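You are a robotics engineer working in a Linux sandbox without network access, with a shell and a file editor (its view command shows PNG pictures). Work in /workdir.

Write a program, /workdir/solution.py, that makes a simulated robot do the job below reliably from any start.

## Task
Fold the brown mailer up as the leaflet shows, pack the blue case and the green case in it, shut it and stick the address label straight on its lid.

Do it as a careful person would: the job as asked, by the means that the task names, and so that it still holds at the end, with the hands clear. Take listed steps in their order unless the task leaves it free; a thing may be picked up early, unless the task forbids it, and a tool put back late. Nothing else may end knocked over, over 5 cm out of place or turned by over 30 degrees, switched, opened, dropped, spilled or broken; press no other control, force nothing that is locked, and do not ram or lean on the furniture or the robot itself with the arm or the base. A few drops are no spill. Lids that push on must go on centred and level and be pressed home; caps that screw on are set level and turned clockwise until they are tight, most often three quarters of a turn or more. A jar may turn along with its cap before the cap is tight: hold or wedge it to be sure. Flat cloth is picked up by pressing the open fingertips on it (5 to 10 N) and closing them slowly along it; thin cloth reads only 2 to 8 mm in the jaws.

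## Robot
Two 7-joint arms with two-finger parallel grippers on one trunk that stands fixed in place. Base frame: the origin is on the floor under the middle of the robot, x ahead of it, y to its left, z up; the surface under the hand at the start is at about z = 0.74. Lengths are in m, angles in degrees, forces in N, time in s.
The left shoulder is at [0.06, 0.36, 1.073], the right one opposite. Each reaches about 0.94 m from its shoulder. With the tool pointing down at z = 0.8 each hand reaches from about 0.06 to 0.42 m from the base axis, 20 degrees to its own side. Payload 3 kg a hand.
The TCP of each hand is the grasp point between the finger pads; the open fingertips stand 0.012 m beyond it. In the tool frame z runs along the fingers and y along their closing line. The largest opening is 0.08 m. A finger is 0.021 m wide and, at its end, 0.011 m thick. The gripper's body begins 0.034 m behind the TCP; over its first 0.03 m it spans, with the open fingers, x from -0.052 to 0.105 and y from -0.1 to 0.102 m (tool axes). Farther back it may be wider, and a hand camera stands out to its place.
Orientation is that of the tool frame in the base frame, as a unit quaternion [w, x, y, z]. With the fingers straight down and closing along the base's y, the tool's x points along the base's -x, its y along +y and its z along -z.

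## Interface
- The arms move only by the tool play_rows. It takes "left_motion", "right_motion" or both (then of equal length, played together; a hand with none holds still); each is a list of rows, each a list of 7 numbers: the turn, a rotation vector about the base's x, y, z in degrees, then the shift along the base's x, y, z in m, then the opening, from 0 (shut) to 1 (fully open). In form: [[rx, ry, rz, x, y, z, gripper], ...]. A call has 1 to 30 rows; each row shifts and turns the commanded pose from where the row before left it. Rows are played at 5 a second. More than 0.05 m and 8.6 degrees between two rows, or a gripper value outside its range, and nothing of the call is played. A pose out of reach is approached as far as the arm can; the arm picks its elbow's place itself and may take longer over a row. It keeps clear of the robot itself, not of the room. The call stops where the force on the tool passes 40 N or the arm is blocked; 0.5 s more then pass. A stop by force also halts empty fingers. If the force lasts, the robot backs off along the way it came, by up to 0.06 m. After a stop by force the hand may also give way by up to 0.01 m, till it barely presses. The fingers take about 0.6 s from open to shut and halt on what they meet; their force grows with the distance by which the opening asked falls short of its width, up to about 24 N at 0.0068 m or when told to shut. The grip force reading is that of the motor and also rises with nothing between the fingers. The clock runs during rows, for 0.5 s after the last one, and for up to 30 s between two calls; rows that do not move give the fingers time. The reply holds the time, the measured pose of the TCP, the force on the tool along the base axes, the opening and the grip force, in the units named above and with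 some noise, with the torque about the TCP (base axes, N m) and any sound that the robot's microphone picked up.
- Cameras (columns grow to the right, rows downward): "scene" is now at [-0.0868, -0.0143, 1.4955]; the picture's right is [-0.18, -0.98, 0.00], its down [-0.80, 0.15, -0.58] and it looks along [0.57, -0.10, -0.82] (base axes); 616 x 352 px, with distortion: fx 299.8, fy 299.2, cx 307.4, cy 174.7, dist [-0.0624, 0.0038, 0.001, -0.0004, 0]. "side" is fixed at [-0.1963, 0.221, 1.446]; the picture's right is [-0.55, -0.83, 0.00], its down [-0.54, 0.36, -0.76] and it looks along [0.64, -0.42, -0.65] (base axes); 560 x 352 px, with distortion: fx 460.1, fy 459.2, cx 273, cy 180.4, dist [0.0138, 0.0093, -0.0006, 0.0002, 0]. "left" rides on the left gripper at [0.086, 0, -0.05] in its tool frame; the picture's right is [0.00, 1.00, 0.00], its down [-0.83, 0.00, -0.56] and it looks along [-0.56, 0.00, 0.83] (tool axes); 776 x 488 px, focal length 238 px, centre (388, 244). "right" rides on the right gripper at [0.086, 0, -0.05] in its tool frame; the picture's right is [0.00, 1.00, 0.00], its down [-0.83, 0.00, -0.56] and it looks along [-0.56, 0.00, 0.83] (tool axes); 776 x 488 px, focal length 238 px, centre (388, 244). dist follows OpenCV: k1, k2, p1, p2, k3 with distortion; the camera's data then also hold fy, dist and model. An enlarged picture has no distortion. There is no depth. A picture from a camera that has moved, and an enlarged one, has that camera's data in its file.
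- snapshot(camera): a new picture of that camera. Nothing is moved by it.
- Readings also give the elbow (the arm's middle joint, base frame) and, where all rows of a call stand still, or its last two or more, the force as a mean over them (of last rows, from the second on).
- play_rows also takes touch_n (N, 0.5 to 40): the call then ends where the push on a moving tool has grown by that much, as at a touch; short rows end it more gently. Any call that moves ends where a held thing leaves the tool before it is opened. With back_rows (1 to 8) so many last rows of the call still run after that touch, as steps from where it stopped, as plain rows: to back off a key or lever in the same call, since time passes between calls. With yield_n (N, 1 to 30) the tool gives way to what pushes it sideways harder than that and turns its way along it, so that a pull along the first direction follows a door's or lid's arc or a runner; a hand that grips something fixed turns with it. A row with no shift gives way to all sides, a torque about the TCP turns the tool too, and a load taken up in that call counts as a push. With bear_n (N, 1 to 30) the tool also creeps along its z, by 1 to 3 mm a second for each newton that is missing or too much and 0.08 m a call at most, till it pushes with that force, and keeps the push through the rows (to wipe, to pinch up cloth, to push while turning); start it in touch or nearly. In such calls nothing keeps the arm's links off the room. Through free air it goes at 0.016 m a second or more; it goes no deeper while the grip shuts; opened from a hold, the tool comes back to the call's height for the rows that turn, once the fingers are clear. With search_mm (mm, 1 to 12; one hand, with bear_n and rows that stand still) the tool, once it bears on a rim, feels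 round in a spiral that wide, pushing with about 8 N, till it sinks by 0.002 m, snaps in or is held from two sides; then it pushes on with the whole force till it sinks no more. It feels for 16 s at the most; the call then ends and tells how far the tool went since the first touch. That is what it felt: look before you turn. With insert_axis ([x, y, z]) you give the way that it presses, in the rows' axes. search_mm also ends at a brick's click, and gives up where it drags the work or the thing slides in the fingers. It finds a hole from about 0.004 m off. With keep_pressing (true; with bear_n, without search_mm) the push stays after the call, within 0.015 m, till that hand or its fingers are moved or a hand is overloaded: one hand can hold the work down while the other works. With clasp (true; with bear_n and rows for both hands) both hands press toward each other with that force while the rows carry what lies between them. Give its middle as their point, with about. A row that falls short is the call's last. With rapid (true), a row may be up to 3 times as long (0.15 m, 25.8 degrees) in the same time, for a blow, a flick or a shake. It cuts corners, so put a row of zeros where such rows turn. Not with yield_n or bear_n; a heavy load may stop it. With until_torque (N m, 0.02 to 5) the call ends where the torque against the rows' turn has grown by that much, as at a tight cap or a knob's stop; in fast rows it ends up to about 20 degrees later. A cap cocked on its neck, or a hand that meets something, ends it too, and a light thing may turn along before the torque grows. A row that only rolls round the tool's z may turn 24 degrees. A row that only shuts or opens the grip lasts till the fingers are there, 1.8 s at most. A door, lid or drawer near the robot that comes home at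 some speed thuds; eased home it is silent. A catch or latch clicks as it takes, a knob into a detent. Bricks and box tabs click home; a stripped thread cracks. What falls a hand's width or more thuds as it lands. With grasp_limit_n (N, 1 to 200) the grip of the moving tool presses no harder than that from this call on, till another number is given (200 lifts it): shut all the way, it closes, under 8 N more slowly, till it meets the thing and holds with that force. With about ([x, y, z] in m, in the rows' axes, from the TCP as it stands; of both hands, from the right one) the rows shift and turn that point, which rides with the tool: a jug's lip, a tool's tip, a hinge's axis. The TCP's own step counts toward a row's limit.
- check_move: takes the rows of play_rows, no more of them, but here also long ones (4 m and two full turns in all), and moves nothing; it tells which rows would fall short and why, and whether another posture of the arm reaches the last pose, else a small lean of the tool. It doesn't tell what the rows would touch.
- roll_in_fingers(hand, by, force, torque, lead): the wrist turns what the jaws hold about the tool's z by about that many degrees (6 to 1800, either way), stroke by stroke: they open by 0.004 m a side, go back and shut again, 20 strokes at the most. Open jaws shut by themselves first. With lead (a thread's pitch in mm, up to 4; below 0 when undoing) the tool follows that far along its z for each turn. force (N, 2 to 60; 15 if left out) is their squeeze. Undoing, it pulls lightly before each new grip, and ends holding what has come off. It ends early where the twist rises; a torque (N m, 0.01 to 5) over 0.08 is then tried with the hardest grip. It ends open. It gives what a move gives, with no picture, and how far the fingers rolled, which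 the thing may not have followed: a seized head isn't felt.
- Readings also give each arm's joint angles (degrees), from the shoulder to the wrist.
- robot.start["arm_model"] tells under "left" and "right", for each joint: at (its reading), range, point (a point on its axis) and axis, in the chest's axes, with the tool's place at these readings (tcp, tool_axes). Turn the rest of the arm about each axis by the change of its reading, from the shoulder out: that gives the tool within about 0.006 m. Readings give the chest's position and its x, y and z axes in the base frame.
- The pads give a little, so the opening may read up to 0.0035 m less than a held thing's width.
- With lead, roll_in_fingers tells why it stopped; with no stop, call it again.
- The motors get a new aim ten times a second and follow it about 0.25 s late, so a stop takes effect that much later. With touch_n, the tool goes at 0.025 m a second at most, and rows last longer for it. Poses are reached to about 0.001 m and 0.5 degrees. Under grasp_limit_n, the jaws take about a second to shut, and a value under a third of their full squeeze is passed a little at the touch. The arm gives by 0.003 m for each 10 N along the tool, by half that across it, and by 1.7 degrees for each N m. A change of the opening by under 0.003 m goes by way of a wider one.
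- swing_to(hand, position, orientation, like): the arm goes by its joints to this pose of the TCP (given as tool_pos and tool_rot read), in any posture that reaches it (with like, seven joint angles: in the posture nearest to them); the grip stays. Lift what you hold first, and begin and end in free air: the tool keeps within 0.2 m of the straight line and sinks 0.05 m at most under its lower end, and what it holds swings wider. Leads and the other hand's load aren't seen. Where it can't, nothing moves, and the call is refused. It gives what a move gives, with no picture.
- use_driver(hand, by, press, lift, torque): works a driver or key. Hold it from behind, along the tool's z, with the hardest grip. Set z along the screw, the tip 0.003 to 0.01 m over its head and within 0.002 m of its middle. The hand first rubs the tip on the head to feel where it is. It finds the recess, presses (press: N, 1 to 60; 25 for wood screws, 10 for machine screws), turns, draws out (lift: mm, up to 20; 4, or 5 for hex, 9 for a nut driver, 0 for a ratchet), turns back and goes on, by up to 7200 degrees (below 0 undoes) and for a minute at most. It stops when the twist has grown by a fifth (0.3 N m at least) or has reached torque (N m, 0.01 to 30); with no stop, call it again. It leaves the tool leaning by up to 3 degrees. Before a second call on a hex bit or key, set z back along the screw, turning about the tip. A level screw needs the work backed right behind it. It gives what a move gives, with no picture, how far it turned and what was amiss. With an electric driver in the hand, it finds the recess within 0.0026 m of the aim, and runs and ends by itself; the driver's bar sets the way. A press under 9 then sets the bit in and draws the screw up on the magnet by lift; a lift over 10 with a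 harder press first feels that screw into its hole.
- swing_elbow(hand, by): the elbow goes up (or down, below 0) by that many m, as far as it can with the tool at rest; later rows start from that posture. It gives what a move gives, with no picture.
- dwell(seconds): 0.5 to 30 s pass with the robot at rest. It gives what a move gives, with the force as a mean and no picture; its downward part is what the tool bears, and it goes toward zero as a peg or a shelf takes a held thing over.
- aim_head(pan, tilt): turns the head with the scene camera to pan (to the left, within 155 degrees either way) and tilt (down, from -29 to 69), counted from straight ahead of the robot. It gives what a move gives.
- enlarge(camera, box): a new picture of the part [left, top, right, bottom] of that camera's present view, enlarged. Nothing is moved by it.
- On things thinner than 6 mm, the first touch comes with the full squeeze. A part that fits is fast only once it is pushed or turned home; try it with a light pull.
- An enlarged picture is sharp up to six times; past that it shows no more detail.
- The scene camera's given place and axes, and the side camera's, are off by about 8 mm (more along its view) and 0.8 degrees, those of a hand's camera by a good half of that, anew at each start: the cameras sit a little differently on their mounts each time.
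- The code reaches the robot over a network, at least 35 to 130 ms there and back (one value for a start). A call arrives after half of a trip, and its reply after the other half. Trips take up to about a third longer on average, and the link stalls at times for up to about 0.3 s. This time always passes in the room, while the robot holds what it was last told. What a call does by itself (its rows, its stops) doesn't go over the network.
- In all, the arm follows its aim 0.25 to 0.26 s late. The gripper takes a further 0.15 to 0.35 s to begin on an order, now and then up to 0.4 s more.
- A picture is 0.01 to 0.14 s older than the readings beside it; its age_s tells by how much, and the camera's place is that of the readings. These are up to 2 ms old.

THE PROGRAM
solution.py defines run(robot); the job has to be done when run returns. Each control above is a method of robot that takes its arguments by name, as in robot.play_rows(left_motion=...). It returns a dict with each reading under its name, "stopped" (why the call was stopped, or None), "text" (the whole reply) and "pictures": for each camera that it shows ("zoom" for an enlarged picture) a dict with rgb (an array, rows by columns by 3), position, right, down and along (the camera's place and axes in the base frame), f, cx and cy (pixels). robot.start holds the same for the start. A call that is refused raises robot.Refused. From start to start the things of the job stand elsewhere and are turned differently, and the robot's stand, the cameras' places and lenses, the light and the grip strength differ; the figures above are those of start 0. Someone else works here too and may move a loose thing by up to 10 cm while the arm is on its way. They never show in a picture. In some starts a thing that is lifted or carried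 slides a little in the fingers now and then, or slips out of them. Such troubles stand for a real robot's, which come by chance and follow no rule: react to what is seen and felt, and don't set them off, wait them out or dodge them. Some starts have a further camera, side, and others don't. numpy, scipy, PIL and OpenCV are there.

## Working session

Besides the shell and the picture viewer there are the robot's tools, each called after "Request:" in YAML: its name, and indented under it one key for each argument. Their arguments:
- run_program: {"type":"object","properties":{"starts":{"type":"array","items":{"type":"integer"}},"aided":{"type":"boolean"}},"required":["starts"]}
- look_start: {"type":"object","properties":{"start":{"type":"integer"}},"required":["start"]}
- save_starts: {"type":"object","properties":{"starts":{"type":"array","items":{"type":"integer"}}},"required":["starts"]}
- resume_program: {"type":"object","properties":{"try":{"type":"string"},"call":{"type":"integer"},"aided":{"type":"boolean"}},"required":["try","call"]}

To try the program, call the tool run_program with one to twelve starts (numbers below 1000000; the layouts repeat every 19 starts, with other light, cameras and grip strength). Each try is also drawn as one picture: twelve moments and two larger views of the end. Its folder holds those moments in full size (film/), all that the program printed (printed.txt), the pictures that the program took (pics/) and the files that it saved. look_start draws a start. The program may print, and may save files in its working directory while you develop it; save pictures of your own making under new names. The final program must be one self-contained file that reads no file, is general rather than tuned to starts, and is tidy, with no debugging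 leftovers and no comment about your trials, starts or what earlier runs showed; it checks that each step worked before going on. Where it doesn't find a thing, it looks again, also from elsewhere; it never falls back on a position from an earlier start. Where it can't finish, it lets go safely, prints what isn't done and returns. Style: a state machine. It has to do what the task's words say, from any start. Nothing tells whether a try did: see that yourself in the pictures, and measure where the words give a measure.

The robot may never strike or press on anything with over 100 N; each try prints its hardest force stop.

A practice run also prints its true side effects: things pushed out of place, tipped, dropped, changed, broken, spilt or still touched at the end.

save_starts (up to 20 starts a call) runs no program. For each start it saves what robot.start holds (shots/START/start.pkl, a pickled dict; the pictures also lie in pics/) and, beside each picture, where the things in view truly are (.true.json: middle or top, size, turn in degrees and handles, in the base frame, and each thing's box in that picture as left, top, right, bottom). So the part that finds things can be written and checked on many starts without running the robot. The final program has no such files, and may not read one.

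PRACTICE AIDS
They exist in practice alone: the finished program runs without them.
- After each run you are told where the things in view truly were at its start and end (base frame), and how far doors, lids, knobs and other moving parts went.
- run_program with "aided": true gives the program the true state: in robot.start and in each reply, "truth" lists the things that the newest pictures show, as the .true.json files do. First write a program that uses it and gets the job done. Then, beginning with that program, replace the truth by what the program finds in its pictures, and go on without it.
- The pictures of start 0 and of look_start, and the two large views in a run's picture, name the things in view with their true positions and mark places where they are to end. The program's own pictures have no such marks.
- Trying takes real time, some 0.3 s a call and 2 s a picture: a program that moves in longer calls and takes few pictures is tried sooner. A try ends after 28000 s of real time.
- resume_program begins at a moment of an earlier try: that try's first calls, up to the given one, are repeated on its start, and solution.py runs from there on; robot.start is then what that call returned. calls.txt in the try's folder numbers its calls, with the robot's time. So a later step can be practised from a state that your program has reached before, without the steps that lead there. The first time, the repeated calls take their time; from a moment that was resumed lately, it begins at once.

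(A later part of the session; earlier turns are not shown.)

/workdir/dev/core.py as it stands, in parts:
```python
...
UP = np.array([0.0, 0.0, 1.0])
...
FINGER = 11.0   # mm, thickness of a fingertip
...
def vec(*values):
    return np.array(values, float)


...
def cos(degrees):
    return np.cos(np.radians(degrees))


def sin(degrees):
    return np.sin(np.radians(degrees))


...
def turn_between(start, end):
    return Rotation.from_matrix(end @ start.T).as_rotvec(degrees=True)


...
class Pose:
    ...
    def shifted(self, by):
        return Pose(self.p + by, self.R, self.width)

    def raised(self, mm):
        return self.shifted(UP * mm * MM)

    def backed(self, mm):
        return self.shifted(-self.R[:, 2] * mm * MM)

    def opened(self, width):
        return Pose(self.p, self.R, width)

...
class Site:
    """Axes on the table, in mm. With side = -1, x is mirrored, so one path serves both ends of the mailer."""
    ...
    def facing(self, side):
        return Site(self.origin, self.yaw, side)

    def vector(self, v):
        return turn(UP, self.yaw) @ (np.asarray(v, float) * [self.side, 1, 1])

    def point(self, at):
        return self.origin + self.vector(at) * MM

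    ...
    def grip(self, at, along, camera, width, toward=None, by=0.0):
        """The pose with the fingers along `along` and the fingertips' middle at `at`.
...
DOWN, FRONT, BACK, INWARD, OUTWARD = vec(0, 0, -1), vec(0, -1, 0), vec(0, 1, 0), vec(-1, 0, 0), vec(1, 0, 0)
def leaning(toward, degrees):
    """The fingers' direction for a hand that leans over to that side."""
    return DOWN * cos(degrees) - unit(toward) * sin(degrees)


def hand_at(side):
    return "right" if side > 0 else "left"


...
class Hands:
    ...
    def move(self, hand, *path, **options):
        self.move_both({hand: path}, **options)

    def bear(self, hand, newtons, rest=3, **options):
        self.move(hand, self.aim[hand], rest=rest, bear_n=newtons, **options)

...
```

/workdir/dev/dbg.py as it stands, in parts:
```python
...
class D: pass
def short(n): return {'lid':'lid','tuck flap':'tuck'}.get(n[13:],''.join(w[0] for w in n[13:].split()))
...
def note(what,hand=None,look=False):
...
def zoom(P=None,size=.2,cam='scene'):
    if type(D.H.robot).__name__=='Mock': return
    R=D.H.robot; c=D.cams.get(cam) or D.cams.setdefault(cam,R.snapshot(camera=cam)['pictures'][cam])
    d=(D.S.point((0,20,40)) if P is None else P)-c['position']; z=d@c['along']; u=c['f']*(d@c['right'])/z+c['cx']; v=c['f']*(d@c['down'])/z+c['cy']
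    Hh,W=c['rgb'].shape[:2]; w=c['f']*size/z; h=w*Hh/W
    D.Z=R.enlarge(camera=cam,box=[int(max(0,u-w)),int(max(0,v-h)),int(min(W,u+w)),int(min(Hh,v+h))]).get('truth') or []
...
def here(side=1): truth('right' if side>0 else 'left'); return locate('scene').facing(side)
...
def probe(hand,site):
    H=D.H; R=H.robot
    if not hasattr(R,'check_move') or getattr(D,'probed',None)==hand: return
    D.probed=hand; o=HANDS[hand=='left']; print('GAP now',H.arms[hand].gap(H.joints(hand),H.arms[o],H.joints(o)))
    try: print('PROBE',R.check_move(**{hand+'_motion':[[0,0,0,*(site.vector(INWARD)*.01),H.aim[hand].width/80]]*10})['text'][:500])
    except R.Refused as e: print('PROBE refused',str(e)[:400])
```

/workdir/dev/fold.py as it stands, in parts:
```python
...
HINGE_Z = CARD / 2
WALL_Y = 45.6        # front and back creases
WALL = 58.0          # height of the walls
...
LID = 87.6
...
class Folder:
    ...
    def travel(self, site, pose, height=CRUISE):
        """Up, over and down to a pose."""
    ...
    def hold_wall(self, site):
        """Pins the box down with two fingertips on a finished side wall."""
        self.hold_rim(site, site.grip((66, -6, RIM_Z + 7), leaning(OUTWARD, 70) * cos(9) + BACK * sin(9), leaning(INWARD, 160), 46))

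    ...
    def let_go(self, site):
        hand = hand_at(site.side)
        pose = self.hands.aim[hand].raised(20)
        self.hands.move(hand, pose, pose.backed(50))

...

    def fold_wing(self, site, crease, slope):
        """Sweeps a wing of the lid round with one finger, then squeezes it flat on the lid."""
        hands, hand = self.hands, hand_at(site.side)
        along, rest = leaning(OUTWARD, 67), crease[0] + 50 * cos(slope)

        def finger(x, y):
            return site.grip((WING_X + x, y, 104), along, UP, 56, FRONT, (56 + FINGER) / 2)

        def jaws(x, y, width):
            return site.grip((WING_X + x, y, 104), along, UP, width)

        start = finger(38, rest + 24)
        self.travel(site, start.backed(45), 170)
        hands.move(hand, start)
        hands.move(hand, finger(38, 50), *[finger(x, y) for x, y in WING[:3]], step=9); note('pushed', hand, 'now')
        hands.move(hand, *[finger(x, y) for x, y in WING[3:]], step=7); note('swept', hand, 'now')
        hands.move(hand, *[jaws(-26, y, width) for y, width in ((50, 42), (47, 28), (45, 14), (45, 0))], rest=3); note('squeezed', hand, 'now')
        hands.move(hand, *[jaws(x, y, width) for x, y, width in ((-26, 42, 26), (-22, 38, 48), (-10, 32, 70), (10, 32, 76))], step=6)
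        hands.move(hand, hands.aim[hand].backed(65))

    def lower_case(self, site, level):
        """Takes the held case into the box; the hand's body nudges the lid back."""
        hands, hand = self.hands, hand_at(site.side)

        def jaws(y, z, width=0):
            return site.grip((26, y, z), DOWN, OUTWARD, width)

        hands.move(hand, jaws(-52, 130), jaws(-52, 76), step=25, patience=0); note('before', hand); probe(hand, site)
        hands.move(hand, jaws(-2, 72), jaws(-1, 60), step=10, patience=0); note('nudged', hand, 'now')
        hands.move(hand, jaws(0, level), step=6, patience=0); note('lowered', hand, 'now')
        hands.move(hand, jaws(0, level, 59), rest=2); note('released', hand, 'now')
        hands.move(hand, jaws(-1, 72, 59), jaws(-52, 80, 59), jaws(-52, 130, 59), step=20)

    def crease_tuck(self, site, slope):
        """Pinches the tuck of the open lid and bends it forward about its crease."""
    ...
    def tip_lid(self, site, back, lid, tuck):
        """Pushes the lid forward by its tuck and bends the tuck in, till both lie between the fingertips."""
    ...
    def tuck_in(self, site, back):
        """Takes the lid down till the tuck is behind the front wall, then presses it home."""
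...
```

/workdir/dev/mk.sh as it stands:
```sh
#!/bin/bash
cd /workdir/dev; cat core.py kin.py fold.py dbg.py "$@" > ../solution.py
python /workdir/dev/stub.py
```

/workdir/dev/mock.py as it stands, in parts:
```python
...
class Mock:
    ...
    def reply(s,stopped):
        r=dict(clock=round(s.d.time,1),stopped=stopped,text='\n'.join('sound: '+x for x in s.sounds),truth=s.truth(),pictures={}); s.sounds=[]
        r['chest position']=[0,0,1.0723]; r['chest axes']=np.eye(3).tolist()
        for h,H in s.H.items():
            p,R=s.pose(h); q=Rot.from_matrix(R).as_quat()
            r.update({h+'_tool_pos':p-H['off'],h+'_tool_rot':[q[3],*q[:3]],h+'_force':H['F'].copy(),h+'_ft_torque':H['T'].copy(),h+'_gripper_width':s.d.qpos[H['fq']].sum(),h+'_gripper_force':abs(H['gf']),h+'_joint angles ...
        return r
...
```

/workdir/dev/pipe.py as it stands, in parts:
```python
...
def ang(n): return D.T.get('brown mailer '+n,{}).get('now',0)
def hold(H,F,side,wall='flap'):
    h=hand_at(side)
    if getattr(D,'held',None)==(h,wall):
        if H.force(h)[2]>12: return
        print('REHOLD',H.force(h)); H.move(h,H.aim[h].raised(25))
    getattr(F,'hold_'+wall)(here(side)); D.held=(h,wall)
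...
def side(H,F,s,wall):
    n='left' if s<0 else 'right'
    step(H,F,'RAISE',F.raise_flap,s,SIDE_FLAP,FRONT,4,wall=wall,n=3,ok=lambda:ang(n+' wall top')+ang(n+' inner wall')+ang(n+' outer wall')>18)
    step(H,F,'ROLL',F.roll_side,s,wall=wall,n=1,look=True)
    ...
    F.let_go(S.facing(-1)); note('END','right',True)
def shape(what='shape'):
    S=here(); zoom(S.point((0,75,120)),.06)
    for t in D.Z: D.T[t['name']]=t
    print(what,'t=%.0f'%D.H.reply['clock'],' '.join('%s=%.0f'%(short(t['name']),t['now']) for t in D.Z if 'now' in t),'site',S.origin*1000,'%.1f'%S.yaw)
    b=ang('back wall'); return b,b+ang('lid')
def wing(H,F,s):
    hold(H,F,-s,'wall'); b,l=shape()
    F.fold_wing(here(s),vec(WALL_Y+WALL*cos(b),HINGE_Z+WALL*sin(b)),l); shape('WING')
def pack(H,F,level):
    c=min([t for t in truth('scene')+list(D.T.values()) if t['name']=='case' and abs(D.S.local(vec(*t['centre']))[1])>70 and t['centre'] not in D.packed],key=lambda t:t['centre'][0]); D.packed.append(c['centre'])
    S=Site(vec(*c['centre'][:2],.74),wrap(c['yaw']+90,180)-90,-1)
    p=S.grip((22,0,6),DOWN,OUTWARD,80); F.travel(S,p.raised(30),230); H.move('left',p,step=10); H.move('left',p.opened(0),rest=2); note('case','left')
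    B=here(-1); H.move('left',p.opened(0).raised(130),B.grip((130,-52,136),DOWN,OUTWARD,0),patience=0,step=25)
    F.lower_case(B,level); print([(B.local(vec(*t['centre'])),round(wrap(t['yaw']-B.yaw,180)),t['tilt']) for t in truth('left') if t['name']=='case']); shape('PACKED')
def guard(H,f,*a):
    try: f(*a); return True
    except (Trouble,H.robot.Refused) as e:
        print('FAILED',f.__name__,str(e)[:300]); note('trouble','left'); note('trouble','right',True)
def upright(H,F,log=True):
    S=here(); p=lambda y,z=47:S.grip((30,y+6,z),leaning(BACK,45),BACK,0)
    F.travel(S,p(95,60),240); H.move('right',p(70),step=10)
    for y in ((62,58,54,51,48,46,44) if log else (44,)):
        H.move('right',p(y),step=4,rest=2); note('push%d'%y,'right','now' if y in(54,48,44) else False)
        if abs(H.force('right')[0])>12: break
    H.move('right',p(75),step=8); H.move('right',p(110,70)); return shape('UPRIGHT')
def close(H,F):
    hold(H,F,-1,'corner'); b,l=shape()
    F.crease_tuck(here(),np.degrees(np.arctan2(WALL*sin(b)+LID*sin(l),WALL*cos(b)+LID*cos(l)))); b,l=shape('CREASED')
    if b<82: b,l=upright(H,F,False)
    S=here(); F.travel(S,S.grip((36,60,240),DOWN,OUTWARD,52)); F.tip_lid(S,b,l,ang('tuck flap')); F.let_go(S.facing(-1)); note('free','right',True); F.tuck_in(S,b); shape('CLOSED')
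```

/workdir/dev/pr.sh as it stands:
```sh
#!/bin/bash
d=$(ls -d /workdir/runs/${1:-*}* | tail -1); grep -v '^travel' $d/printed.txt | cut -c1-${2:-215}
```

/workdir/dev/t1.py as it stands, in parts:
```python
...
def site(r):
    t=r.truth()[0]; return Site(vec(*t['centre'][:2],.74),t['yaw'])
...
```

View /workdir/runs/052_start8/film.png

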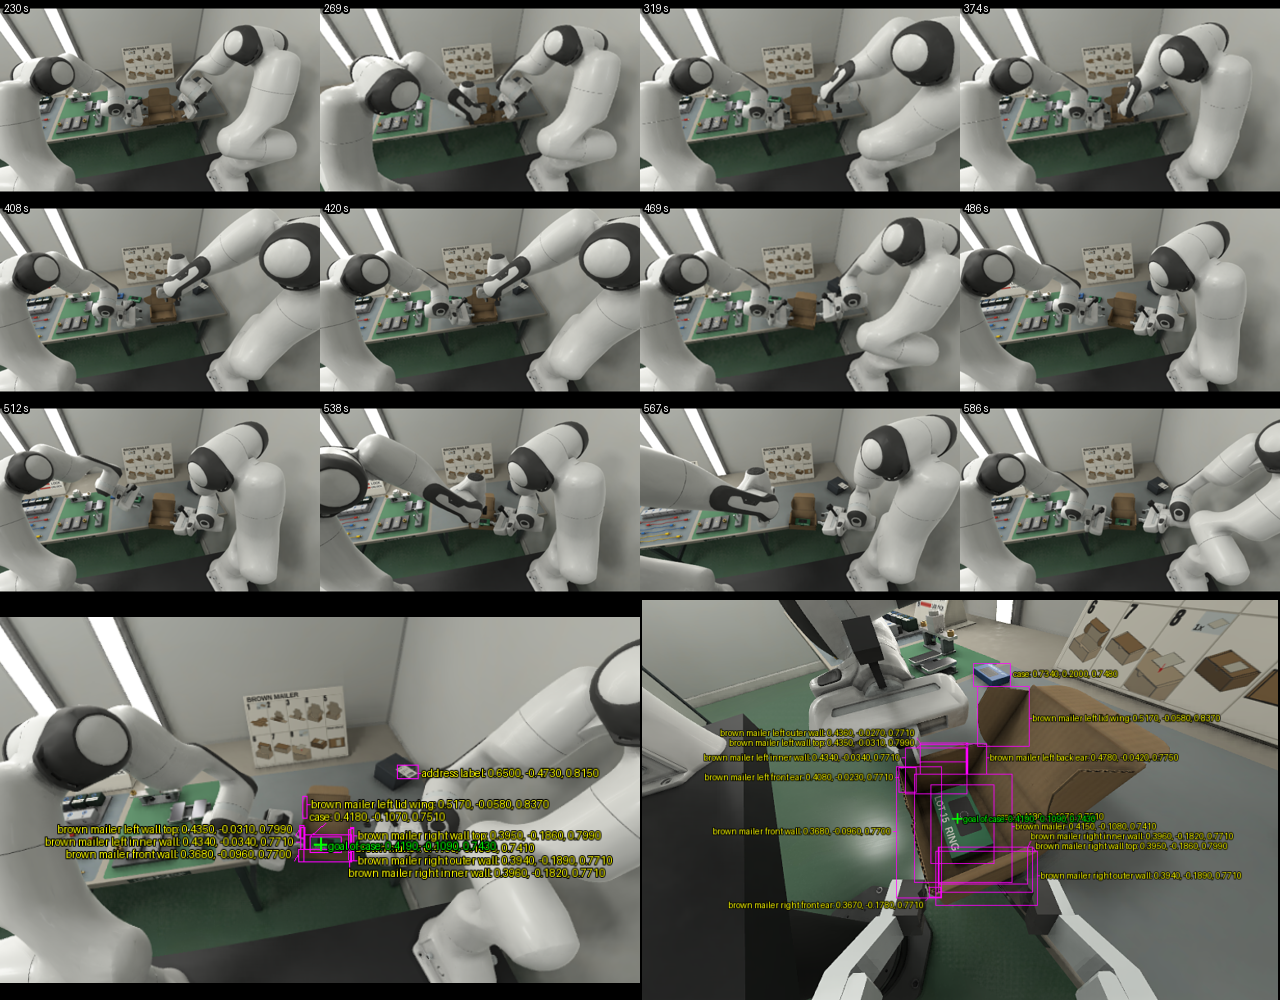

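```bash
cd /workdir; for r in 048 049 050 051; do echo == $r; grep -E 'bw=|^(EAR|BACK|FRONT|swept|squeezed)' runs/${r}_*/printed.txt | sed -E 's/ e\[.*\] w/ w/' | cut -c1-190; done
```

```text
== 048
lifted   t=105 r p[ 10.  210.4  27. ] w60.8  | lid=2 lfe=1 lbe=1 llw=1 bw=2 fw=38 @[-0. -2.  2.] -1 0
BACK     t=137 r p[ 11.2  59.2 229.9] w40.2  | liw=1 tuck=-8 lbe=-1 lfe=1 lid=12 bw=72 fw=38 @[0. 1. 2.] 0 0
26N      t=154 r p[ 32.3 -21.   34.3] w10.1  | fw=147 liw=1 lfe=-21 rfe=-21 lbe=-1 bw=72 rbe=-1 @[0. 4. 1.] 1 0
FRONT    t=156 r p[ 32.6 -72.8  73.9] w10.1  | liw=1 fw=82 lfe=-7 lbe=-1 rfe=-7 bw=72 lid=11 @[0. 3. 2.] 1 0
swept    t=168 r p[ 90.5 -53.9  43.2] w45.7 
squeezed t=171 r p[ 76.  -48.8  40.7] w5.2 
EAR      t=174 r p[159.1 -39.   65.3] w52.0  | liw=1 lfe=-7 lbe=-1 rfe=90 rbe=-1 @[-5.  0.  2.] -0 0
swept    t=180 r p[76.8 58.  41.8] w45.9 
squeezed t=183 r p[76.5 49.4 40.9] w9.3 
EAR      t=186 r p[160.1  40.6  67.1] w51.7  | liw=1 lfe=-7 riw=1 rlw=2 rbe=89 rfe=90 @[-1.  1.  2.] 0 0
swept    t=214 l p[-77.  -57.1  41.7] w45.4 
squeezed t=217 l p[-76.9 -49.8  40.6] w9.4 
EAR      t=220 l p[-161.3  -39.4   66.7] w52.6  | riw=2 rfe=90 liw=1 rbe=89 lfe=91 lbe=-1 rlw=1 @[-0. -1.  2.] 1 0
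swept    t=226 l p[-76.1  55.9  40.7] w46.6 
squeezed t=229 l p[-77.2  47.4  41.5] w9.5 
EAR      t=232 l p[-160.2   37.8   65.3] w52.0  | riw=2 liw=1 rfe=90 rbe=89 llw=2 lbe=86 lfe=91 @[0. 1. 2.] -1 0
== 049
== 050
== 051
```

```bash
cd /workdir; python - <<'E'
import cv2,glob,numpy as np
fs=sorted(glob.glob('runs/052_start8/pics/*zoom.png'))
print(fs)
E
cat dev/mont.py; python dev/mont.py last 3 1 : '*zoom.png' 
```

```text
['runs/052_start8/pics/349_zoom.png', 'runs/052_start8/pics/365_zoom.png', 'runs/052_start8/pics/380_zoom.png', 'runs/052_start8/pics/398_zoom.png', 'runs/052_start8/pics/412_zoom.png', 'runs/052_start8/pics/429_zoom.png', 'runs/052_start8/pics/430_zoom.png', 'runs/052_start8/pics/452_zoom.png', 'runs/052_start8/pics/473_zoom.png', 'runs/052_start8/pics/474_zoom.png', 'runs/052_start8/pics/489_zoom.png', 'runs/052_start8/pics/493_zoom.png']
import sys,glob,os,cv2,numpy as np
# usage: mont.py rundir [cols] [scale] [first:last] [pattern]
d=sys.argv[1]
if not os.path.isdir(d): d=sorted(glob.glob('/workdir/runs/'+('*' if d=='last' else d+'*')),key=lambda p:(int(os.path.basename(p).split('_')[0])))[-1]
cols=int(sys.argv[2]) if len(sys.argv)>2 else 3
sc=float(sys.argv[3]) if len(sys.argv)>3 else 1
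fs=sorted([f for f in glob.glob(d+'/pics/*'+(sys.argv[5] if len(sys.argv)>5 else '')+'*.png') if not os.path.basename(f).startswith('000_')],key=lambda f:int(os.path.basename(f).split('_')[0]))
if len(sys.argv)>4: fs=eval('fs[%s]'%sys.argv[4]) if ':' in sys.argv[4] else [fs[int(i)] for i in sys.argv[4].split(',') if i]
w,h=int(616*sc),int(370*sc)
W=np.zeros((h*((len(fs)+cols-1)//cols),w*cols,3),np.uint8)
for j,f in enumerate(fs):
    i=cv2.imread(f); k=min(w/i.shape[1],h/i.shape[0]); i=cv2.resize(i,None,fx=k,fy=k,interpolation=cv2.INTER_AREA if k<1 else cv2.INTER_CUBIC)[:h,:w]
    i=np.clip(255*(i/max(60,np.percentile(i,99)))**0.8,0,255).astype(np.uint8)
    cv2.putText(i,os.path.basename(f)[:-4],(3,14),0,0.5,(0,255,255),1)
    W[(j//cols)*h:(j//cols)*h+i.shape[0],(j%cols)*w:(j%cols)*w+i.shape[1]]=i
cv2.imwrite('/tmp/m.png',W); print(d,len(fs))Traceback (most recent call last):
  File "/workdir/dev/mont.py", line 16, in <module>
    cv2.imwrite('/tmp/m.png',W); print(d,len(fs))
    ~~~~~~~~~~~^^^^^^^^^^^^^^^^
cv2.error: OpenCV(4.12.0) /io/opencv/modules/imgcodecs/src/loadsave.cpp:1146: error: (-215:Assertion failed) !_img.empty() in function 'imwrite'
```

```bash
cd /workdir/dev; sed -n 245,257p ../runs/051_start8/calls.txt; python - <<'E'
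s=open('fold.py').read()
s=s.replace("leaning(INWARD, 160), 46)","leaning(OUTWARD, 160), 46)")
s=s.replace("    def fold_wing(self",'''    def square_wall(self, site, end):
        """Pushes the front or back wall upright, so that its ear catches under the rolled side wall."""
        hands, hand = self.hands, hand_at(site.side)

        def finger(x, y):
            return site.grip((x, end * (WALL_Y + HINGE_Z + FINGER + y), 36), leaning(OUTWARD, 67), UP, 0)

        if np.linalg.norm(turn_between(hands.aim[hand].R, finger(0, 0).R)) > 5:
            self.travel(site, finger(64, 28).backed(80), 130)
        hands.move(hand, finger(64, 28).backed(80), finger(64, 28))
        hands.move(hand, finger(64, 10), step=6); note('near', hand, 'now')
        for newtons in (4, 6):
            hands.bear(hand, newtons, rest=7, insert_axis=site.vector((0, -end, 0)).tolist()); note('pushed', hand, 'now')
        hands.move(hand, finger(64, 28), finger(64, 28).backed(80))

    def fold_wing(self''')
s=s.replace("; probe(hand, site)","")
open('fold.py','w').write(s)
s=open('pipe.py').read()
a=s.index("def upright(")
s=s[:a]+'''def close(H,F):
    hold(H,F,-1,'corner'); b,l=shape()
    F.crease_tuck(here(),np.degrees(np.arctan2(WALL*sin(b)+LID*sin(l),WALL*cos(b)+LID*cos(l)))); b,l=shape('CREASED')
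    S=here(); F.tip_lid(S,b,l,ang('tuck flap')); F.let_go(S.facing(-1)); note('free','right',True); F.tuck_in(S,b); shape('CLOSED')
'''
a=s.index("def shape("); b=s.index("def wing(")
s=s[:a]+'''def shape(what='shape'):
    S=here(); Z={}
    for at in ((0,60,60),(0,80,165)):
        zoom(S.point(at),.035); Z.update({t['name']:t for t in D.Z})
    D.T.update(Z)
    print(what,'t=%.0f'%D.H.reply['clock'],' '.join('%s=%.0f'%(short(t['name']),t['now']) for t in Z.values() if 'now' in t),'site',S.origin*1000,'%.1f'%S.yaw)
    b=ang('back wall'); return b,b+ang('lid')
'''+s[b:]
a=s.index("    c=min([t for t"); b=s.index("    S=Site(vec(*c['centre'][:2]")
s=s[:a]+"    c=D.cases.pop(0)\n"+s[b:]
open('pipe.py','w').write(s)
E
cat > e30.py <<'E'
def main(H,F,S):
    D.cases=[dict(centre=[.669,.064],yaw=-111),dict(centre=[.734,.2],yaw=80)]
    D.held=('right','flap'); H.aim['right']=H.aim['right'].shifted(-UP*.007); note('start','right'); shape()
    for end in (1,-1): F.square_wall(here(-1),end); shape('SQUARED')
    F.hold_wall(here(-1)); D.held=('left','wall'); F.let_go(S.facing(1)); shape('HELD')
    side(H,F,1,'wall'); shape()
    wing(H,F,1); F.let_go(S.facing(-1))
    wing(H,F,-1); zoom()
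    for level in (34,38):
        if not guard(H,pack,H,F,level): H.move('left',H.aim['left'].opened(60),H.aim['left'].opened(60).raised(100)); break
    zoom(); F.let_go(S.facing(1)); H.move('left',H.aim['left'].shifted(vec(0,.15,.05)))
    close(H,F); note('END','right',True)
E
./mk.sh pipe.py e30.py; grep -n -E '^(ROLL|hold|RAISE)' ../runs/051_start8/printed.txt | cut -c1-200
```

```text
245 340.0 s snapshot
246 340.2 s snapshot
247 341.5 s play_rows
248 342.5 s swing_to
249 343.8 s play_rows
250 345.6 s play_rows
251 347.4 s play_rows
252 348.5 s play_rows
253 350.7 s play_rows
254 352.1 s play_rows
255 353.8 s play_rows
256 356.4 s play_rows
257 356.5 s snapshot
stub ok 142 ["TROUBLE the tuck flap is not between the fingers ['']"]
5:RAISE    t=256 l p[-156.7  -19.2   84.2] e[-0.6  0.8 -1.8] F[-0.7 -0.7 -0.4] T[-1.  1.  3.] w59.4  | riw=1 rbe=65 liw=5 lwt=30 rfe=86 lfe=93 lbe=88 @[0. 0. 2.] -1 0
20:ROLL     t=299 l p[-62.3  -4.1  90.3] e[-0.3  1.9 -1.7] F[0.9 0.9 0.5] T[-3.1  2.9 -2. ] w69.5  | rwt=-1 lwt=81 riw=1 liw=99 low=89 rbe=65 lfe=89 lbe=89 rfe=86 @[1. 2. 2.] -0 0
22:hold     t=315 l p[-89.9  -1.   37.6] e[-0.6 -1.  -0.3] F[-0.2 -0.1 -1.1] T[-0.1  1.   0. ] w53.7 
27:RAISE    t=340 r p[157.4 -18.1  84.6] e[-0.4  1.9 -3. ] F[-0.2  0.5 -0.7] T[ 0.2 -2.   2. ] w59.8  | low=89 liw=99 lfe=89 lwt=81 lbe=89 rfe=86 rbe=64 @[1. 0. 1.] -0 0
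32:RAISE    t=362 r p[158.4 -21.   85. ] e[ 1.3 -1.  -0. ] F[0.5 0.4 0.5] T[-2.  -0.2  1. ] w60.2  | low=89 liw=99 lfe=89 lwt=81 lbe=89 riw=3 rwt=30 rfe=86 rbe=64 @[1. 0. 1.] -0 0
48:ROLL     t=406 r p[62.1 -5.6 90.3] e[ 0.1  0.4 -1.7] F[-0.   0.1 -1. ] T[-2.7 -3.2  1. ] w69.5  | low=89 liw=99 lfe=89 lwt=80 rwt=83 lbe=89 riw=96 row=89 rfe=89 rbe=89 @[-0.  5.  1.] -0 0
```

```bash
cd /workdir; awk '$2>294 && $2<312' runs/051_start8/calls.txt; head -22 runs/051_start8/printed.txt | cut -c1-220
```

```text
210 295.2 s play_rows
211 295.3 s snapshot
212 297.1 s play_rows
213 297.2 s snapshot
214 299.4 s play_rows
215 299.6 s snapshot
216 299.7 s enlarge
217 300.9 s play_rows
218 301.1 s snapshot
219 301.2 s snapshot
220 303.3 s play_rows
221 306.6 s swing_to
222 307.4 s play_rows
223 308.3 s play_rows
224 309.9 s play_rows
225 311.8 s play_rows
travel   t=236 l p[-182.7  -19.6  122.5] e[-0.4  0.4  0.5] F[0.5 0.4 0.2] T[ 3.  -0.9 -2. ] w59.6 q[ 13  11  21 142  -2  25  33] elbow[ 19.  30. 137.] 
met      t=248 l p[-177.   -21.4   14.9] e[-0.9 -1.4  1.2] F[-3.2  1.3  4.8] T[  0.1  -3.  -10. ] w59.7 
lifted   t=250 l p[-173.2  -19.6   29.1] e[-0.8  0.4 -1.1] F[-2.8 -1.7  0. ] T[0.9 3.  2. ] w59.8  | rwt=-1 riw=1 lwt=1 row=2 rbe=65 low=3 rfe=86 lfe=94 lbe=88 @[0. 0. 5.] 0 2
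86       t=254 l p[-120.8  -18.7   69.5] e[-0.8  1.3 -1. ] F[-1.3 -0.7  0.5] T[1. 0. 0.] w59.7  | rwt=-1 riw=1 liw=16 lfe=93 rbe=65 lwt=64 low=4 lbe=88 rfe=86 @[0. 0. 2.] -1 0
RAISE    t=256 l p[-156.7  -19.2   84.2] e[-0.6  0.8 -1.8] F[-0.7 -0.7 -0.4] T[-1.  1.  3.] w59.4  | riw=1 rbe=65 liw=5 lwt=30 rfe=86 lfe=93 lbe=88 @[0. 0. 2.] -1 0
behind   t=261 l p[-180.9   -5.5   49.2] e[-0.9  0.5  0.9] F[-1.3  1.   0.3] T[ 0.1 -2.   0. ] w0.0  | rwt=-1 liw=11 riw=1 lwt=52 rbe=65 low=7 rfe=86 lfe=93 lbe=88 @[0. 0. 2.] -0 0
up       t=264 l p[-121.    -5.2   76.3] e[-0.3  0.8 -1.4] F[-0.4  0.4  1.4] T[ 1.1 -3.   0. ] w73.6  | lwt=48 riw=1 liw=10 low=76 rbe=65 lfe=93 lbe=88 rfe=86 @[0. 0. 2.] -0 0
flat     t=266 l p[-76.2  -6.3  59.4] e[-1.6 -0.3  0.4] F[-1.2  1.6  1.4] T[ 3.1 -2.9  1. ] w49.7  | lwt=79 rwt=-1 low=92 liw=16 lfe=99 riw=1 lbe=95 rbe=65 rfe=86 @[0. 0. 2.] -0 0
down     t=269 l p[-65.6  -6.   34.9] e[-0.6  0.  -0.1] F[ 1.4 -0.2  1.4] T[ 3.1 -1.9 -3. ] w44.2  | liw=57 low=89 rwt=-1 lfe=93 lwt=83 riw=1 lbe=89 rbe=65 fw=78 rfe=86 @[0. 0. 2.] -0 0
shut     t=272 l p[-79.9  -5.3  34.6] e[ 0.1  0.7 -0.4] F[ 0.7  1.2 -0.5] T[-4.  -1.2 -2. ] w8.4  | liw=112 low=90 lfe=89 lwt=68 riw=1 lbe=89 rbe=65 rfe=86 fw=78 @[-0.  1.  2.] -0 0
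palm     t=277 l p[-79.3  -3.8  27.6] e[0.7 2.2 3.2] F[ 0.3 -2.1 10.7] T[-21.1   2.    3. ] w13.5  | low=90 liw=106 lfe=89 rwt=-1 lwt=71 riw=1 lbe=89 rbe=65 rfe=86 fw=78 @[-0.  1.  1.] -0 0
LEFT TOOL row 4
10       t=280 l p[-81.   -4.4  27.1] e[-1.   1.6  2.7] F[-3.6  1.5  6.3] T[ 0.2 -5.  -8. ] w10.0 ['stopped in row 4 (left hand): the held thing left the tool; the commanded pose is now the measured oneclock: 279.8'] | l
shut     t=282 l p[-81.4  -4.4  27. ] e[-1.4  1.6  2.6] F[-4.8  0.6  7.7] T[ -6.8  -4.3 -11. ] w8.9  | low=90 liw=103 lfe=89 rwt=-1 lwt=77 riw=1 lbe=89 rbe=65 rfe=86 fw=78 @[-0.  1.  2.] -0 0
palm     t=287 l p[-78.4  -6.1  24.4] e[ 1.6 -0.1  5.1] F[-1.7 -1.7 16.9] T[-37.8  -5.7  -2. ] w13.9 ['heard: click'] | liw=98 low=90 lfe=90 rwt=-1 lwt=81 riw=1 lbe=89 rbe=65 rfe=86 fw=78 @[-0.  1.  1.] -0 0
10       t=289 l p[-79.4  -5.1  24.8] e[0.6 0.9 5.5] F[-6.4 -2.2 16.9] T[-66.3   5.    4. ] w10.9  | low=90 liw=98 lfe=90 rwt=-1 lwt=81 riw=1 lbe=89 rbe=65 rfe=86 fw=79 @[1. 2. 1.] -0 0
shut     t=291 l p[-80.   -4.7  25.3] e[0.  1.3 6. ] F[-7.3  0.5 15.9] T[-27.8  -4.3 -10. ] w8.9  | low=90 liw=98 lfe=89 rwt=-1 lwt=82 riw=1 lbe=89 rbe=65 rfe=86 fw=79 @[1. 2. 1.] -0 0
seated   t=295 l p[-77.9  -5.   25.6] e[2.1 1.  7.1] F[-5.2 -6.6 23.6] T[-32.2 -18.5 -23. ] w14.7  | low=90 liw=97 lfe=91 rwt=-1 lwt=82 riw=1 lbe=89 rbe=65 rfe=86 fw=79 @[1. 2. 1.] -0 0
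opened   t=297 l p[-76.   -4.9  32.8] e[ 0.   1.1 -2.2] F[ 0.4 -0.2  0. ] T[-0.9 -2.   0. ] w35.5  | liw=99 low=89 lfe=89 rwt=-1 lwt=81 riw=1 lbe=89 rbe=65 rfe=86 fw=79 @[1. 2. 2.] -0 0
ROLL     t=299 l p[-62.3  -4.1  90.3] e[-0.3  1.9 -1.7] F[0.9 0.9 0.5] T[-3.1  2.9 -2. ] w69.5  | rwt=-1 lwt=81 riw=1 liw=99 low=89 rbe=65 lfe=89 lbe=89 rfe=86 @[1. 2. 2.] -0 0
travel   t=307 l p[-127.9    0.7  141.8] e[-1.1  0.7 -0.2] F[-0.6 -0.2 -0.7] T[ 2.1 -0.9  4. ] w53.7 q[ -4  22  28 135  96  55  25] elbow[ 25.  33. 134.] 
hold     t=315 l p[-89.9  -1.   37.6] e[-0.6 -1.  -0.3] F[-0.2 -0.1 -1.1] T[-0.1  1.   0. ] w53.7 
```

Request:
resume_program:
  try: "051_start8"
  call: 214
  aided: true

```text
start 8: the program ran to its end; ended at 410 s after 104 calls; force stops 0; side effects: order box left dust is still touched; order box left roll is still touched; picture: runs/053_start8/film.png
truly, at the start (base frame, m): brown mailer middle [0.528, -0.121, 0.741], turned -104.0 degrees; case middle [0.734, 0.2, 0.748], turned 80.0 degrees; brown mailer inside top [0.532, -0.122, 0.743], turned -104.0 degrees; case middle [0.669, 0.064, 0.748], turned -111.0 degrees; address label middle [0.65, -0.473, 0.815], turned -63.0 degrees; brown mailer left inner wall middle [0.571, 0.051, 0.741], turned to -0.0 degrees (shut 90.0, open 0.0); guide pin middle [0.54, 0.315, 0.792], turned -90.0 degrees; brown mailer left wall top middle [0.563, 0.02, 0.741], turned to -0.0 degrees (shut 90.0, open 0.0); small black plate middle [0.655, 0.325, 0.76], turned -90.0 degrees; guide pin middle [0.49, 0.315, 0.792], turned -90.0 degrees; brown mailer left outer wall middle [0.555, -0.011, 0.741], turned to -0.0 degrees (shut 90.0, open 0.0); brown mailer left back ear middle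 [0.623, -0.042, 0.741], turned to 0.0 degrees (shut 90.0, open 0.0); pin block middle [0.515, 0.315, 0.752], turned -90.0 degrees; brown mailer right inner wall middle [0.486, -0.292, 0.741], turned to -0.0 degrees (shut 90.0, open 0.0); brown mailer right wall top middle [0.494, -0.261, 0.741], turned to -0.0 degrees (shut 90.0, open 0.0); brown mailer right back ear middle [0.575, -0.235, 0.741], turned to 0.0 degrees (shut 90.0, open 0.0)
truly, at the end (base frame, m): brown mailer middle [0.479, -0.112, 0.741], turned -104.0 degrees; case middle [0.734, 0.2, 0.748], turned 80.0 degrees; brown mailer inside top [0.483, -0.113, 0.743], turned -104.0 degrees; case middle [0.669, 0.064, 0.748], turned -111.0 degrees; address label middle [0.65, -0.473, 0.815], turned -63.0 degrees; brown mailer left wall top middle [0.498, -0.035, 0.799], turned to 94.4 degrees (shut 90.0, open 0.0); brown mailer left outer wall middle [0.499, -0.032, 0.771], turned to 90.4 degrees (shut 90.0, open 0.0); brown mailer left inner wall middle [0.497, -0.038, 0.771], turned to 85.4 degrees (shut 90.0, open 0.0); brown mailer left front ear middle [0.47, -0.028, 0.771], turned to 90.2 degrees (shut 90.0, open 0.0); brown mailer left back ear middle [0.534, -0.043, 0.774], turned to 90.1 degrees (shut 90.0, open 0.0); brown mailer left lid wing middle [0.573, -0.04, 0.839], turned to 0.8 degrees (shut 90.0, open 0.0); brown mailer right wall top middle [0.445, -0.253, 0.742], turned to -0.9 degrees (shut 90.0, open 0.0); brown mailer right inner wall middle [0.438, -0.284, 0.742], turned to 0.8 degrees (shut 90.0, open 0.0); brown mailer right front ear middle [0.432, -0.185, 0.771], turned to 85.8 degrees (shut 90.0, open 0.0); brown mailer right outer wall middle [0.453, -0.222, 0.742],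 turned to 0.1 degrees (shut 90.0, open 0.0); brown mailer front wall middle [0.432, -0.101, 0.77], turned to 84.6 degrees (shut 90.0, open 0.0)
truly, parts that move: brown mailer left inner wall turns from 90 (shut) to 0 (open) degrees: -0 at the start, -0 to -0 on the way, -0 at the end; brown mailer left wall top turns from 90 (shut) to 0 (open) degrees: -0 at the start, -0 to -0 on the way, -0 at the end; brown mailer left outer wall turns from 90 (shut) to 0 (open) degrees: -0 at the start, -0 to -0 on the way, -0 at the end; brown mailer left back ear turns from 90 (shut) to 0 (open) degrees: 0 at the start, 0 to 0 on the way, 0 at the end; brown mailer right inner wall turns from 90 (shut) to 0 (open) degrees: -0 at the start, -0 to -0 on the way, -0 at the end; brown mailer right wall top turns from 90 (shut) to 0 (open) degrees: -0 at the start, -0 to -0 on the way, -0 at the end; brown mailer right back ear turns from 90 (shut) to 0 (open) degrees: 0 at the start, 0 to 0 on the way, 0 at the end; brown mailer right wall top turns from 90 (shut) to 0 (open) degrees: -1.1 at the start, -1.1 to -1 on the way, -1.1 at the end
    t=356 r p[179.6 -21.3  13.9] e[ 1.3 -1.3  1.3] F[ 4.4 -1.2  2.9] T[-6.2 15.1 13. ] w60.2 
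lifted   t=359 r p[171.9 -21.1  29.2] e[ 0.1 -1.1  0.1] F[ 0.4 -0.7 -0.4] T[2.  0.4 1. ] w60.1  | lwt=94 low=90 liw=85 lfe=90 lbe=90 rfe=86 fw=84 @[ 1. -2.  1.] -1 0
86       t=363 r p[122.9 -21.7  70.5] e[ 0.7 -1.7  1. ] F[-0.4  0.   0.5] T[-0.4 -3.1  2. ] w60.1  | lwt=94 low=90 liw=85 lfe=90 rfe=86 lbe=90 rbe=64 @[ 1. -2.  1.] -1 0
RAISE    t=365 r p[159.8 -20.9  84.1] e[ 1.4 -0.9 -0.9] F[-0.2 -0.   0.4] T[-0.4 -3.1  1. ] w60.1  | lwt=94 low=90 liw=85 lfe=90 lbe=90 rfe=86 fw=84 @[ 1. -2.  1.] -1 0
travel   t=367 r p[181.9 -19.5 122.4] e[-0.4  0.5  0.4] F[-0.5  0.2  0. ] T[ 2.7  1.6 -1. ] w60.1 q[ -6  -4  19 163  14  20  13] elbow[ 12. -34. 140.] 
met      t=379 r p[179.5 -18.9  14.8] e[1.2 1.1 0.8] F[4.1 0.8 2.3] T[ 0.3  3.1 12. ] w60.2 
lifted   t=381 r p[171.2 -19.2  29.9] e[-0.3  0.8 -0.6] F[-1.   0.3  0. ] T[-1.3 -3.4 -2. ] w60.2  | lwt=94 low=90 liw=85 lfe=90 lbe=90 rfe=86 fw=84 @[ 0. -1.  1.] -0 0
86       t=386 r p[122.4 -19.8  70.5] e[ 0.2  0.2 -0.3] F[-0.5 -0.2  0.2] T[-1.9  3.7 -1. ] w60.2  | lwt=94 low=90 liw=85 lfe=90 rfe=86 lbe=90 rbe=64 @[ 0. -1.  1.] -0 0
RAISE    t=387 r p[157.6 -20.6  86.4] e[-0.8 -0.6  0.1] F[ 0.3 -0.1 -0.5] T[-0.1 -4.1 -3. ] w60.2  | lwt=94 low=90 liw=85 lfe=90 lbe=90 rfe=86 fw=84 @[ 0. -1.  1.] -0 0
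travel   t=390 r p[182.4 -20.9 121.6] e[ 0.  -0.9 -0.4] F[-0.7  0.2 -0.3] T[-2.9 -0.7 -2. ] w60.2 q[-15  -5  28 163  16  21  12] elbow[ 11. -34. 140.] 
met      t=401 r p[179.8 -20.4  13.9] e[ 1.3 -0.4  0.8] F[ 4.2 -3.1  3. ] T[-0.9  3.9 16. ] w60.0 
lifted   t=404 r p[172.6 -19.6  31.3] e[-0.1  0.4  1.6] F[-0.3 -0.5  0.8] T[-0.7 -1.2  1. ] w60.2  | lwt=94 low=90 liw=85 lfe=90 lbe=90 rfe=86 fw=85 @[ 0. -1.  1.] -1 0
86       t=408 r p[122.2 -19.8  69.6] e[-0.3  0.2 -0.4] F[ 0.3 -0.1 -0.7] T[ 4.8 -3.   3. ] w60.2  | lwt=94 low=90 liw=85 lfe=90 rfe=86 lbe=90 rbe=64 @[ 0. -1.  1.] -1 0
RAISE    t=409 r p[157.9 -18.5  85.2] e[-0.7  1.5 -0.3] F[ 0.  -1.3  0.2] T[1.3 3.4 1. ] w60.2  | lwt=94 low=90 liw=85 lfe=90 lbe=90 rfe=86 fw=85 @[ 0. -1.  1.] -1 0
TROUBLE RAISE failed ["right joints allow a turn about the tool's z of: [100.0, -280.0]", 'stops so far: 1, the hardest at 40 N']
trouble  t=409 l p[-78.8  -7.4  71.4] e[0.3 2.7 6.7] F[-1.6  2.3 23.2] T[19.9 -1.5 14. ] w46.4 
trouble  t=409 r p[157.9 -18.5  85.2] e[-0.7  1.5 -0.3] F[ 0.  -1.3  0.2] T[1.3 3.4 1. ] w60.2  | lwt=94 low=90 liw=85 lfe=90 lbe=90 rfe=86 fw=85 @[ 0. -1.  1.] -1 0
```

```bash
cd /workdir; dev/pr.sh 053 230 | sed -E 's/ ([lr][fb]e|[lr]ow)=(8[89]|9[01])//g'
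```

```text
start    t=297 r p[147.9  19.8  17.1] e[0. 0. 7.] F[ 0.6 -0.2 24.9] T[-84.2 -16.6   3. ] w64.2 
shape t=297 rwt=-1 riw=1 row=-0 liw=98 rbe=65 llw=-0 rfe=86 fw=79 site [ 466. -105.  740.] -93.1
near     t=307 l p[-86.2  75.6  44.4] e[-11.1   7.5   3.7] F[-16.9   9.3   7.3] T[-2.8 -4.2 -9. ] w0.0  | rwt=-1 riw=1 rbe=65 lwt=82 liw=98 rfe=86 bw=75 @[6. 5. 1.] -3 0
pushed   t=310 l p[-86.   75.6  44.3] e[-10.9   1.7   3.6] F[-17.9   5.8  10.7] T[-16.6 -25.9 -12. ] w0.0  | rwt=-1 riw=1 rbe=65 lwt=82 liw=98 rfe=86 bw=75 @[6. 5. 1.] -3 0
pushed   t=312 l p[-85.9  75.6  44.2] e[-10.8   1.5   3.5] F[-19.6   5.1  12.1] T[-13.9 -20.8  -8. ] w0.0  | rwt=-1 riw=1 rbe=65 lwt=82 liw=98 rfe=86 bw=75 @[6. 5. 1.] -3 0
SQUARED t=314 rwt=-1 row=-0 riw=1 rbe=65 llw=-1 rfe=86 lwt=82 liw=98 rlw=0 site [ 476. -110.  740.] -97.3
near     t=318 l p[-74.3 -73.7  41.4] e[ 0.8 -5.6  0.7] F[ 0.5 -1.5 -0.7] T[4.  0.5 3. ] w0.0  | riw=1 rbe=65 liw=98 fw=79 lwt=82 rfe=86 @[-0.  2.  2.] -1 0
pushed   t=321 l p[-73.6 -70.7  41.7] e[ 1.5 -0.4  1. ] F[-1.4 -1.3 -0.7] T[-0.7 -2.1  2. ] w0.0  | rwt=-1 riw=1 rbe=65 fw=80 liw=98 lwt=82 rfe=86 @[-1.  5.  2.] -2 0
pushed   t=323 l p[-73.7 -63.7  41.9] e[ 1.3 -0.5  1.2] F[-0.1 -1.6  0.2] T[ 3.   0.4 -2. ] w0.0  | riw=1 rbe=65 liw=98 fw=84 lwt=82 rfe=86 @[-1.  7.  2.] -3 0
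SQUARED t=325 rwt=-1 row=-0 riw=1 rbe=65 rfe=86 rlw=0 lwt=82 liw=98 bw=75 site [ 483. -110.  740.] -99.8
hold     t=337 l p[-82.3  -4.2  72.1] e[-5.1  3.6  7.4] F[-8.4 -0.5 24.8] T[ 21.4 -12.5  60. ] w46.5 
HELD t=338 lwt=94 liw=86 riw=1 rwt=-1 rbe=65 rlw=1 llw=-1 row=0 site [ 483. -111.  740.] -101.7
met      t=356 r p[179.6 -21.3  13.9] e[ 1.3 -1.3  1.3] F[ 4.4 -1.2  2.9] T[-6.2 15.1 13. ] w60.2 
lifted   t=359 r p[171.9 -21.1  29.2] e[ 0.1 -1.1  0.1] F[ 0.4 -0.7 -0.4] T[2.  0.4 1. ] w60.1  | lwt=94 liw=85 rfe=86 fw=84 @[ 1. -2.  1.] -1 0
86       t=363 r p[122.9 -21.7  70.5] e[ 0.7 -1.7  1. ] F[-0.4  0.   0.5] T[-0.4 -3.1  2. ] w60.1  | lwt=94 liw=85 rfe=86 rbe=64 @[ 1. -2.  1.] -1 0
RAISE    t=365 r p[159.8 -20.9  84.1] e[ 1.4 -0.9 -0.9] F[-0.2 -0.   0.4] T[-0.4 -3.1  1. ] w60.1  | lwt=94 liw=85 rfe=86 fw=84 @[ 1. -2.  1.] -1 0
met      t=379 r p[179.5 -18.9  14.8] e[1.2 1.1 0.8] F[4.1 0.8 2.3] T[ 0.3  3.1 12. ] w60.2 
lifted   t=381 r p[171.2 -19.2  29.9] e[-0.3  0.8 -0.6] F[-1.   0.3  0. ] T[-1.3 -3.4 -2. ] w60.2  | lwt=94 liw=85 rfe=86 fw=84 @[ 0. -1.  1.] -0 0
86       t=386 r p[122.4 -19.8  70.5] e[ 0.2  0.2 -0.3] F[-0.5 -0.2  0.2] T[-1.9  3.7 -1. ] w60.2  | lwt=94 liw=85 rfe=86 rbe=64 @[ 0. -1.  1.] -0 0
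RAISE    t=387 r p[157.6 -20.6  86.4] e[-0.8 -0.6  0.1] F[ 0.3 -0.1 -0.5] T[-0.1 -4.1 -3. ] w60.2  | lwt=94 liw=85 rfe=86 fw=84 @[ 0. -1.  1.] -0 0
met      t=401 r p[179.8 -20.4  13.9] e[ 1.3 -0.4  0.8] F[ 4.2 -3.1  3. ] T[-0.9  3.9 16. ] w60.0 
lifted   t=404 r p[172.6 -19.6  31.3] e[-0.1  0.4  1.6] F[-0.3 -0.5  0.8] T[-0.7 -1.2  1. ] w60.2  | lwt=94 liw=85 rfe=86 fw=85 @[ 0. -1.  1.] -1 0
86       t=408 r p[122.2 -19.8  69.6] e[-0.3  0.2 -0.4] F[ 0.3 -0.1 -0.7] T[ 4.8 -3.   3. ] w60.2  | lwt=94 liw=85 rfe=86 rbe=64 @[ 0. -1.  1.] -1 0
RAISE    t=409 r p[157.9 -18.5  85.2] e[-0.7  1.5 -0.3] F[ 0.  -1.3  0.2] T[1.3 3.4 1. ] w60.2  | lwt=94 liw=85 rfe=86 fw=85 @[ 0. -1.  1.] -1 0
TROUBLE RAISE failed ["right joints allow a turn about the tool's z of: [100.0, -280.0]", 'stops so far: 1, the hardest at 40 N']
trouble  t=409 l p[-78.8  -7.4  71.4] e[0.3 2.7 6.7] F[-1.6  2.3 23.2] T[19.9 -1.5 14. ] w46.4 
trouble  t=409 r p[157.9 -18.5  85.2] e[-0.7  1.5 -0.3] F[ 0.  -1.3  0.2] T[1.3 3.4 1. ] w60.2  | lwt=94 liw=85 rfe=86 fw=85 @[ 0. -1.  1.] -1 0
```

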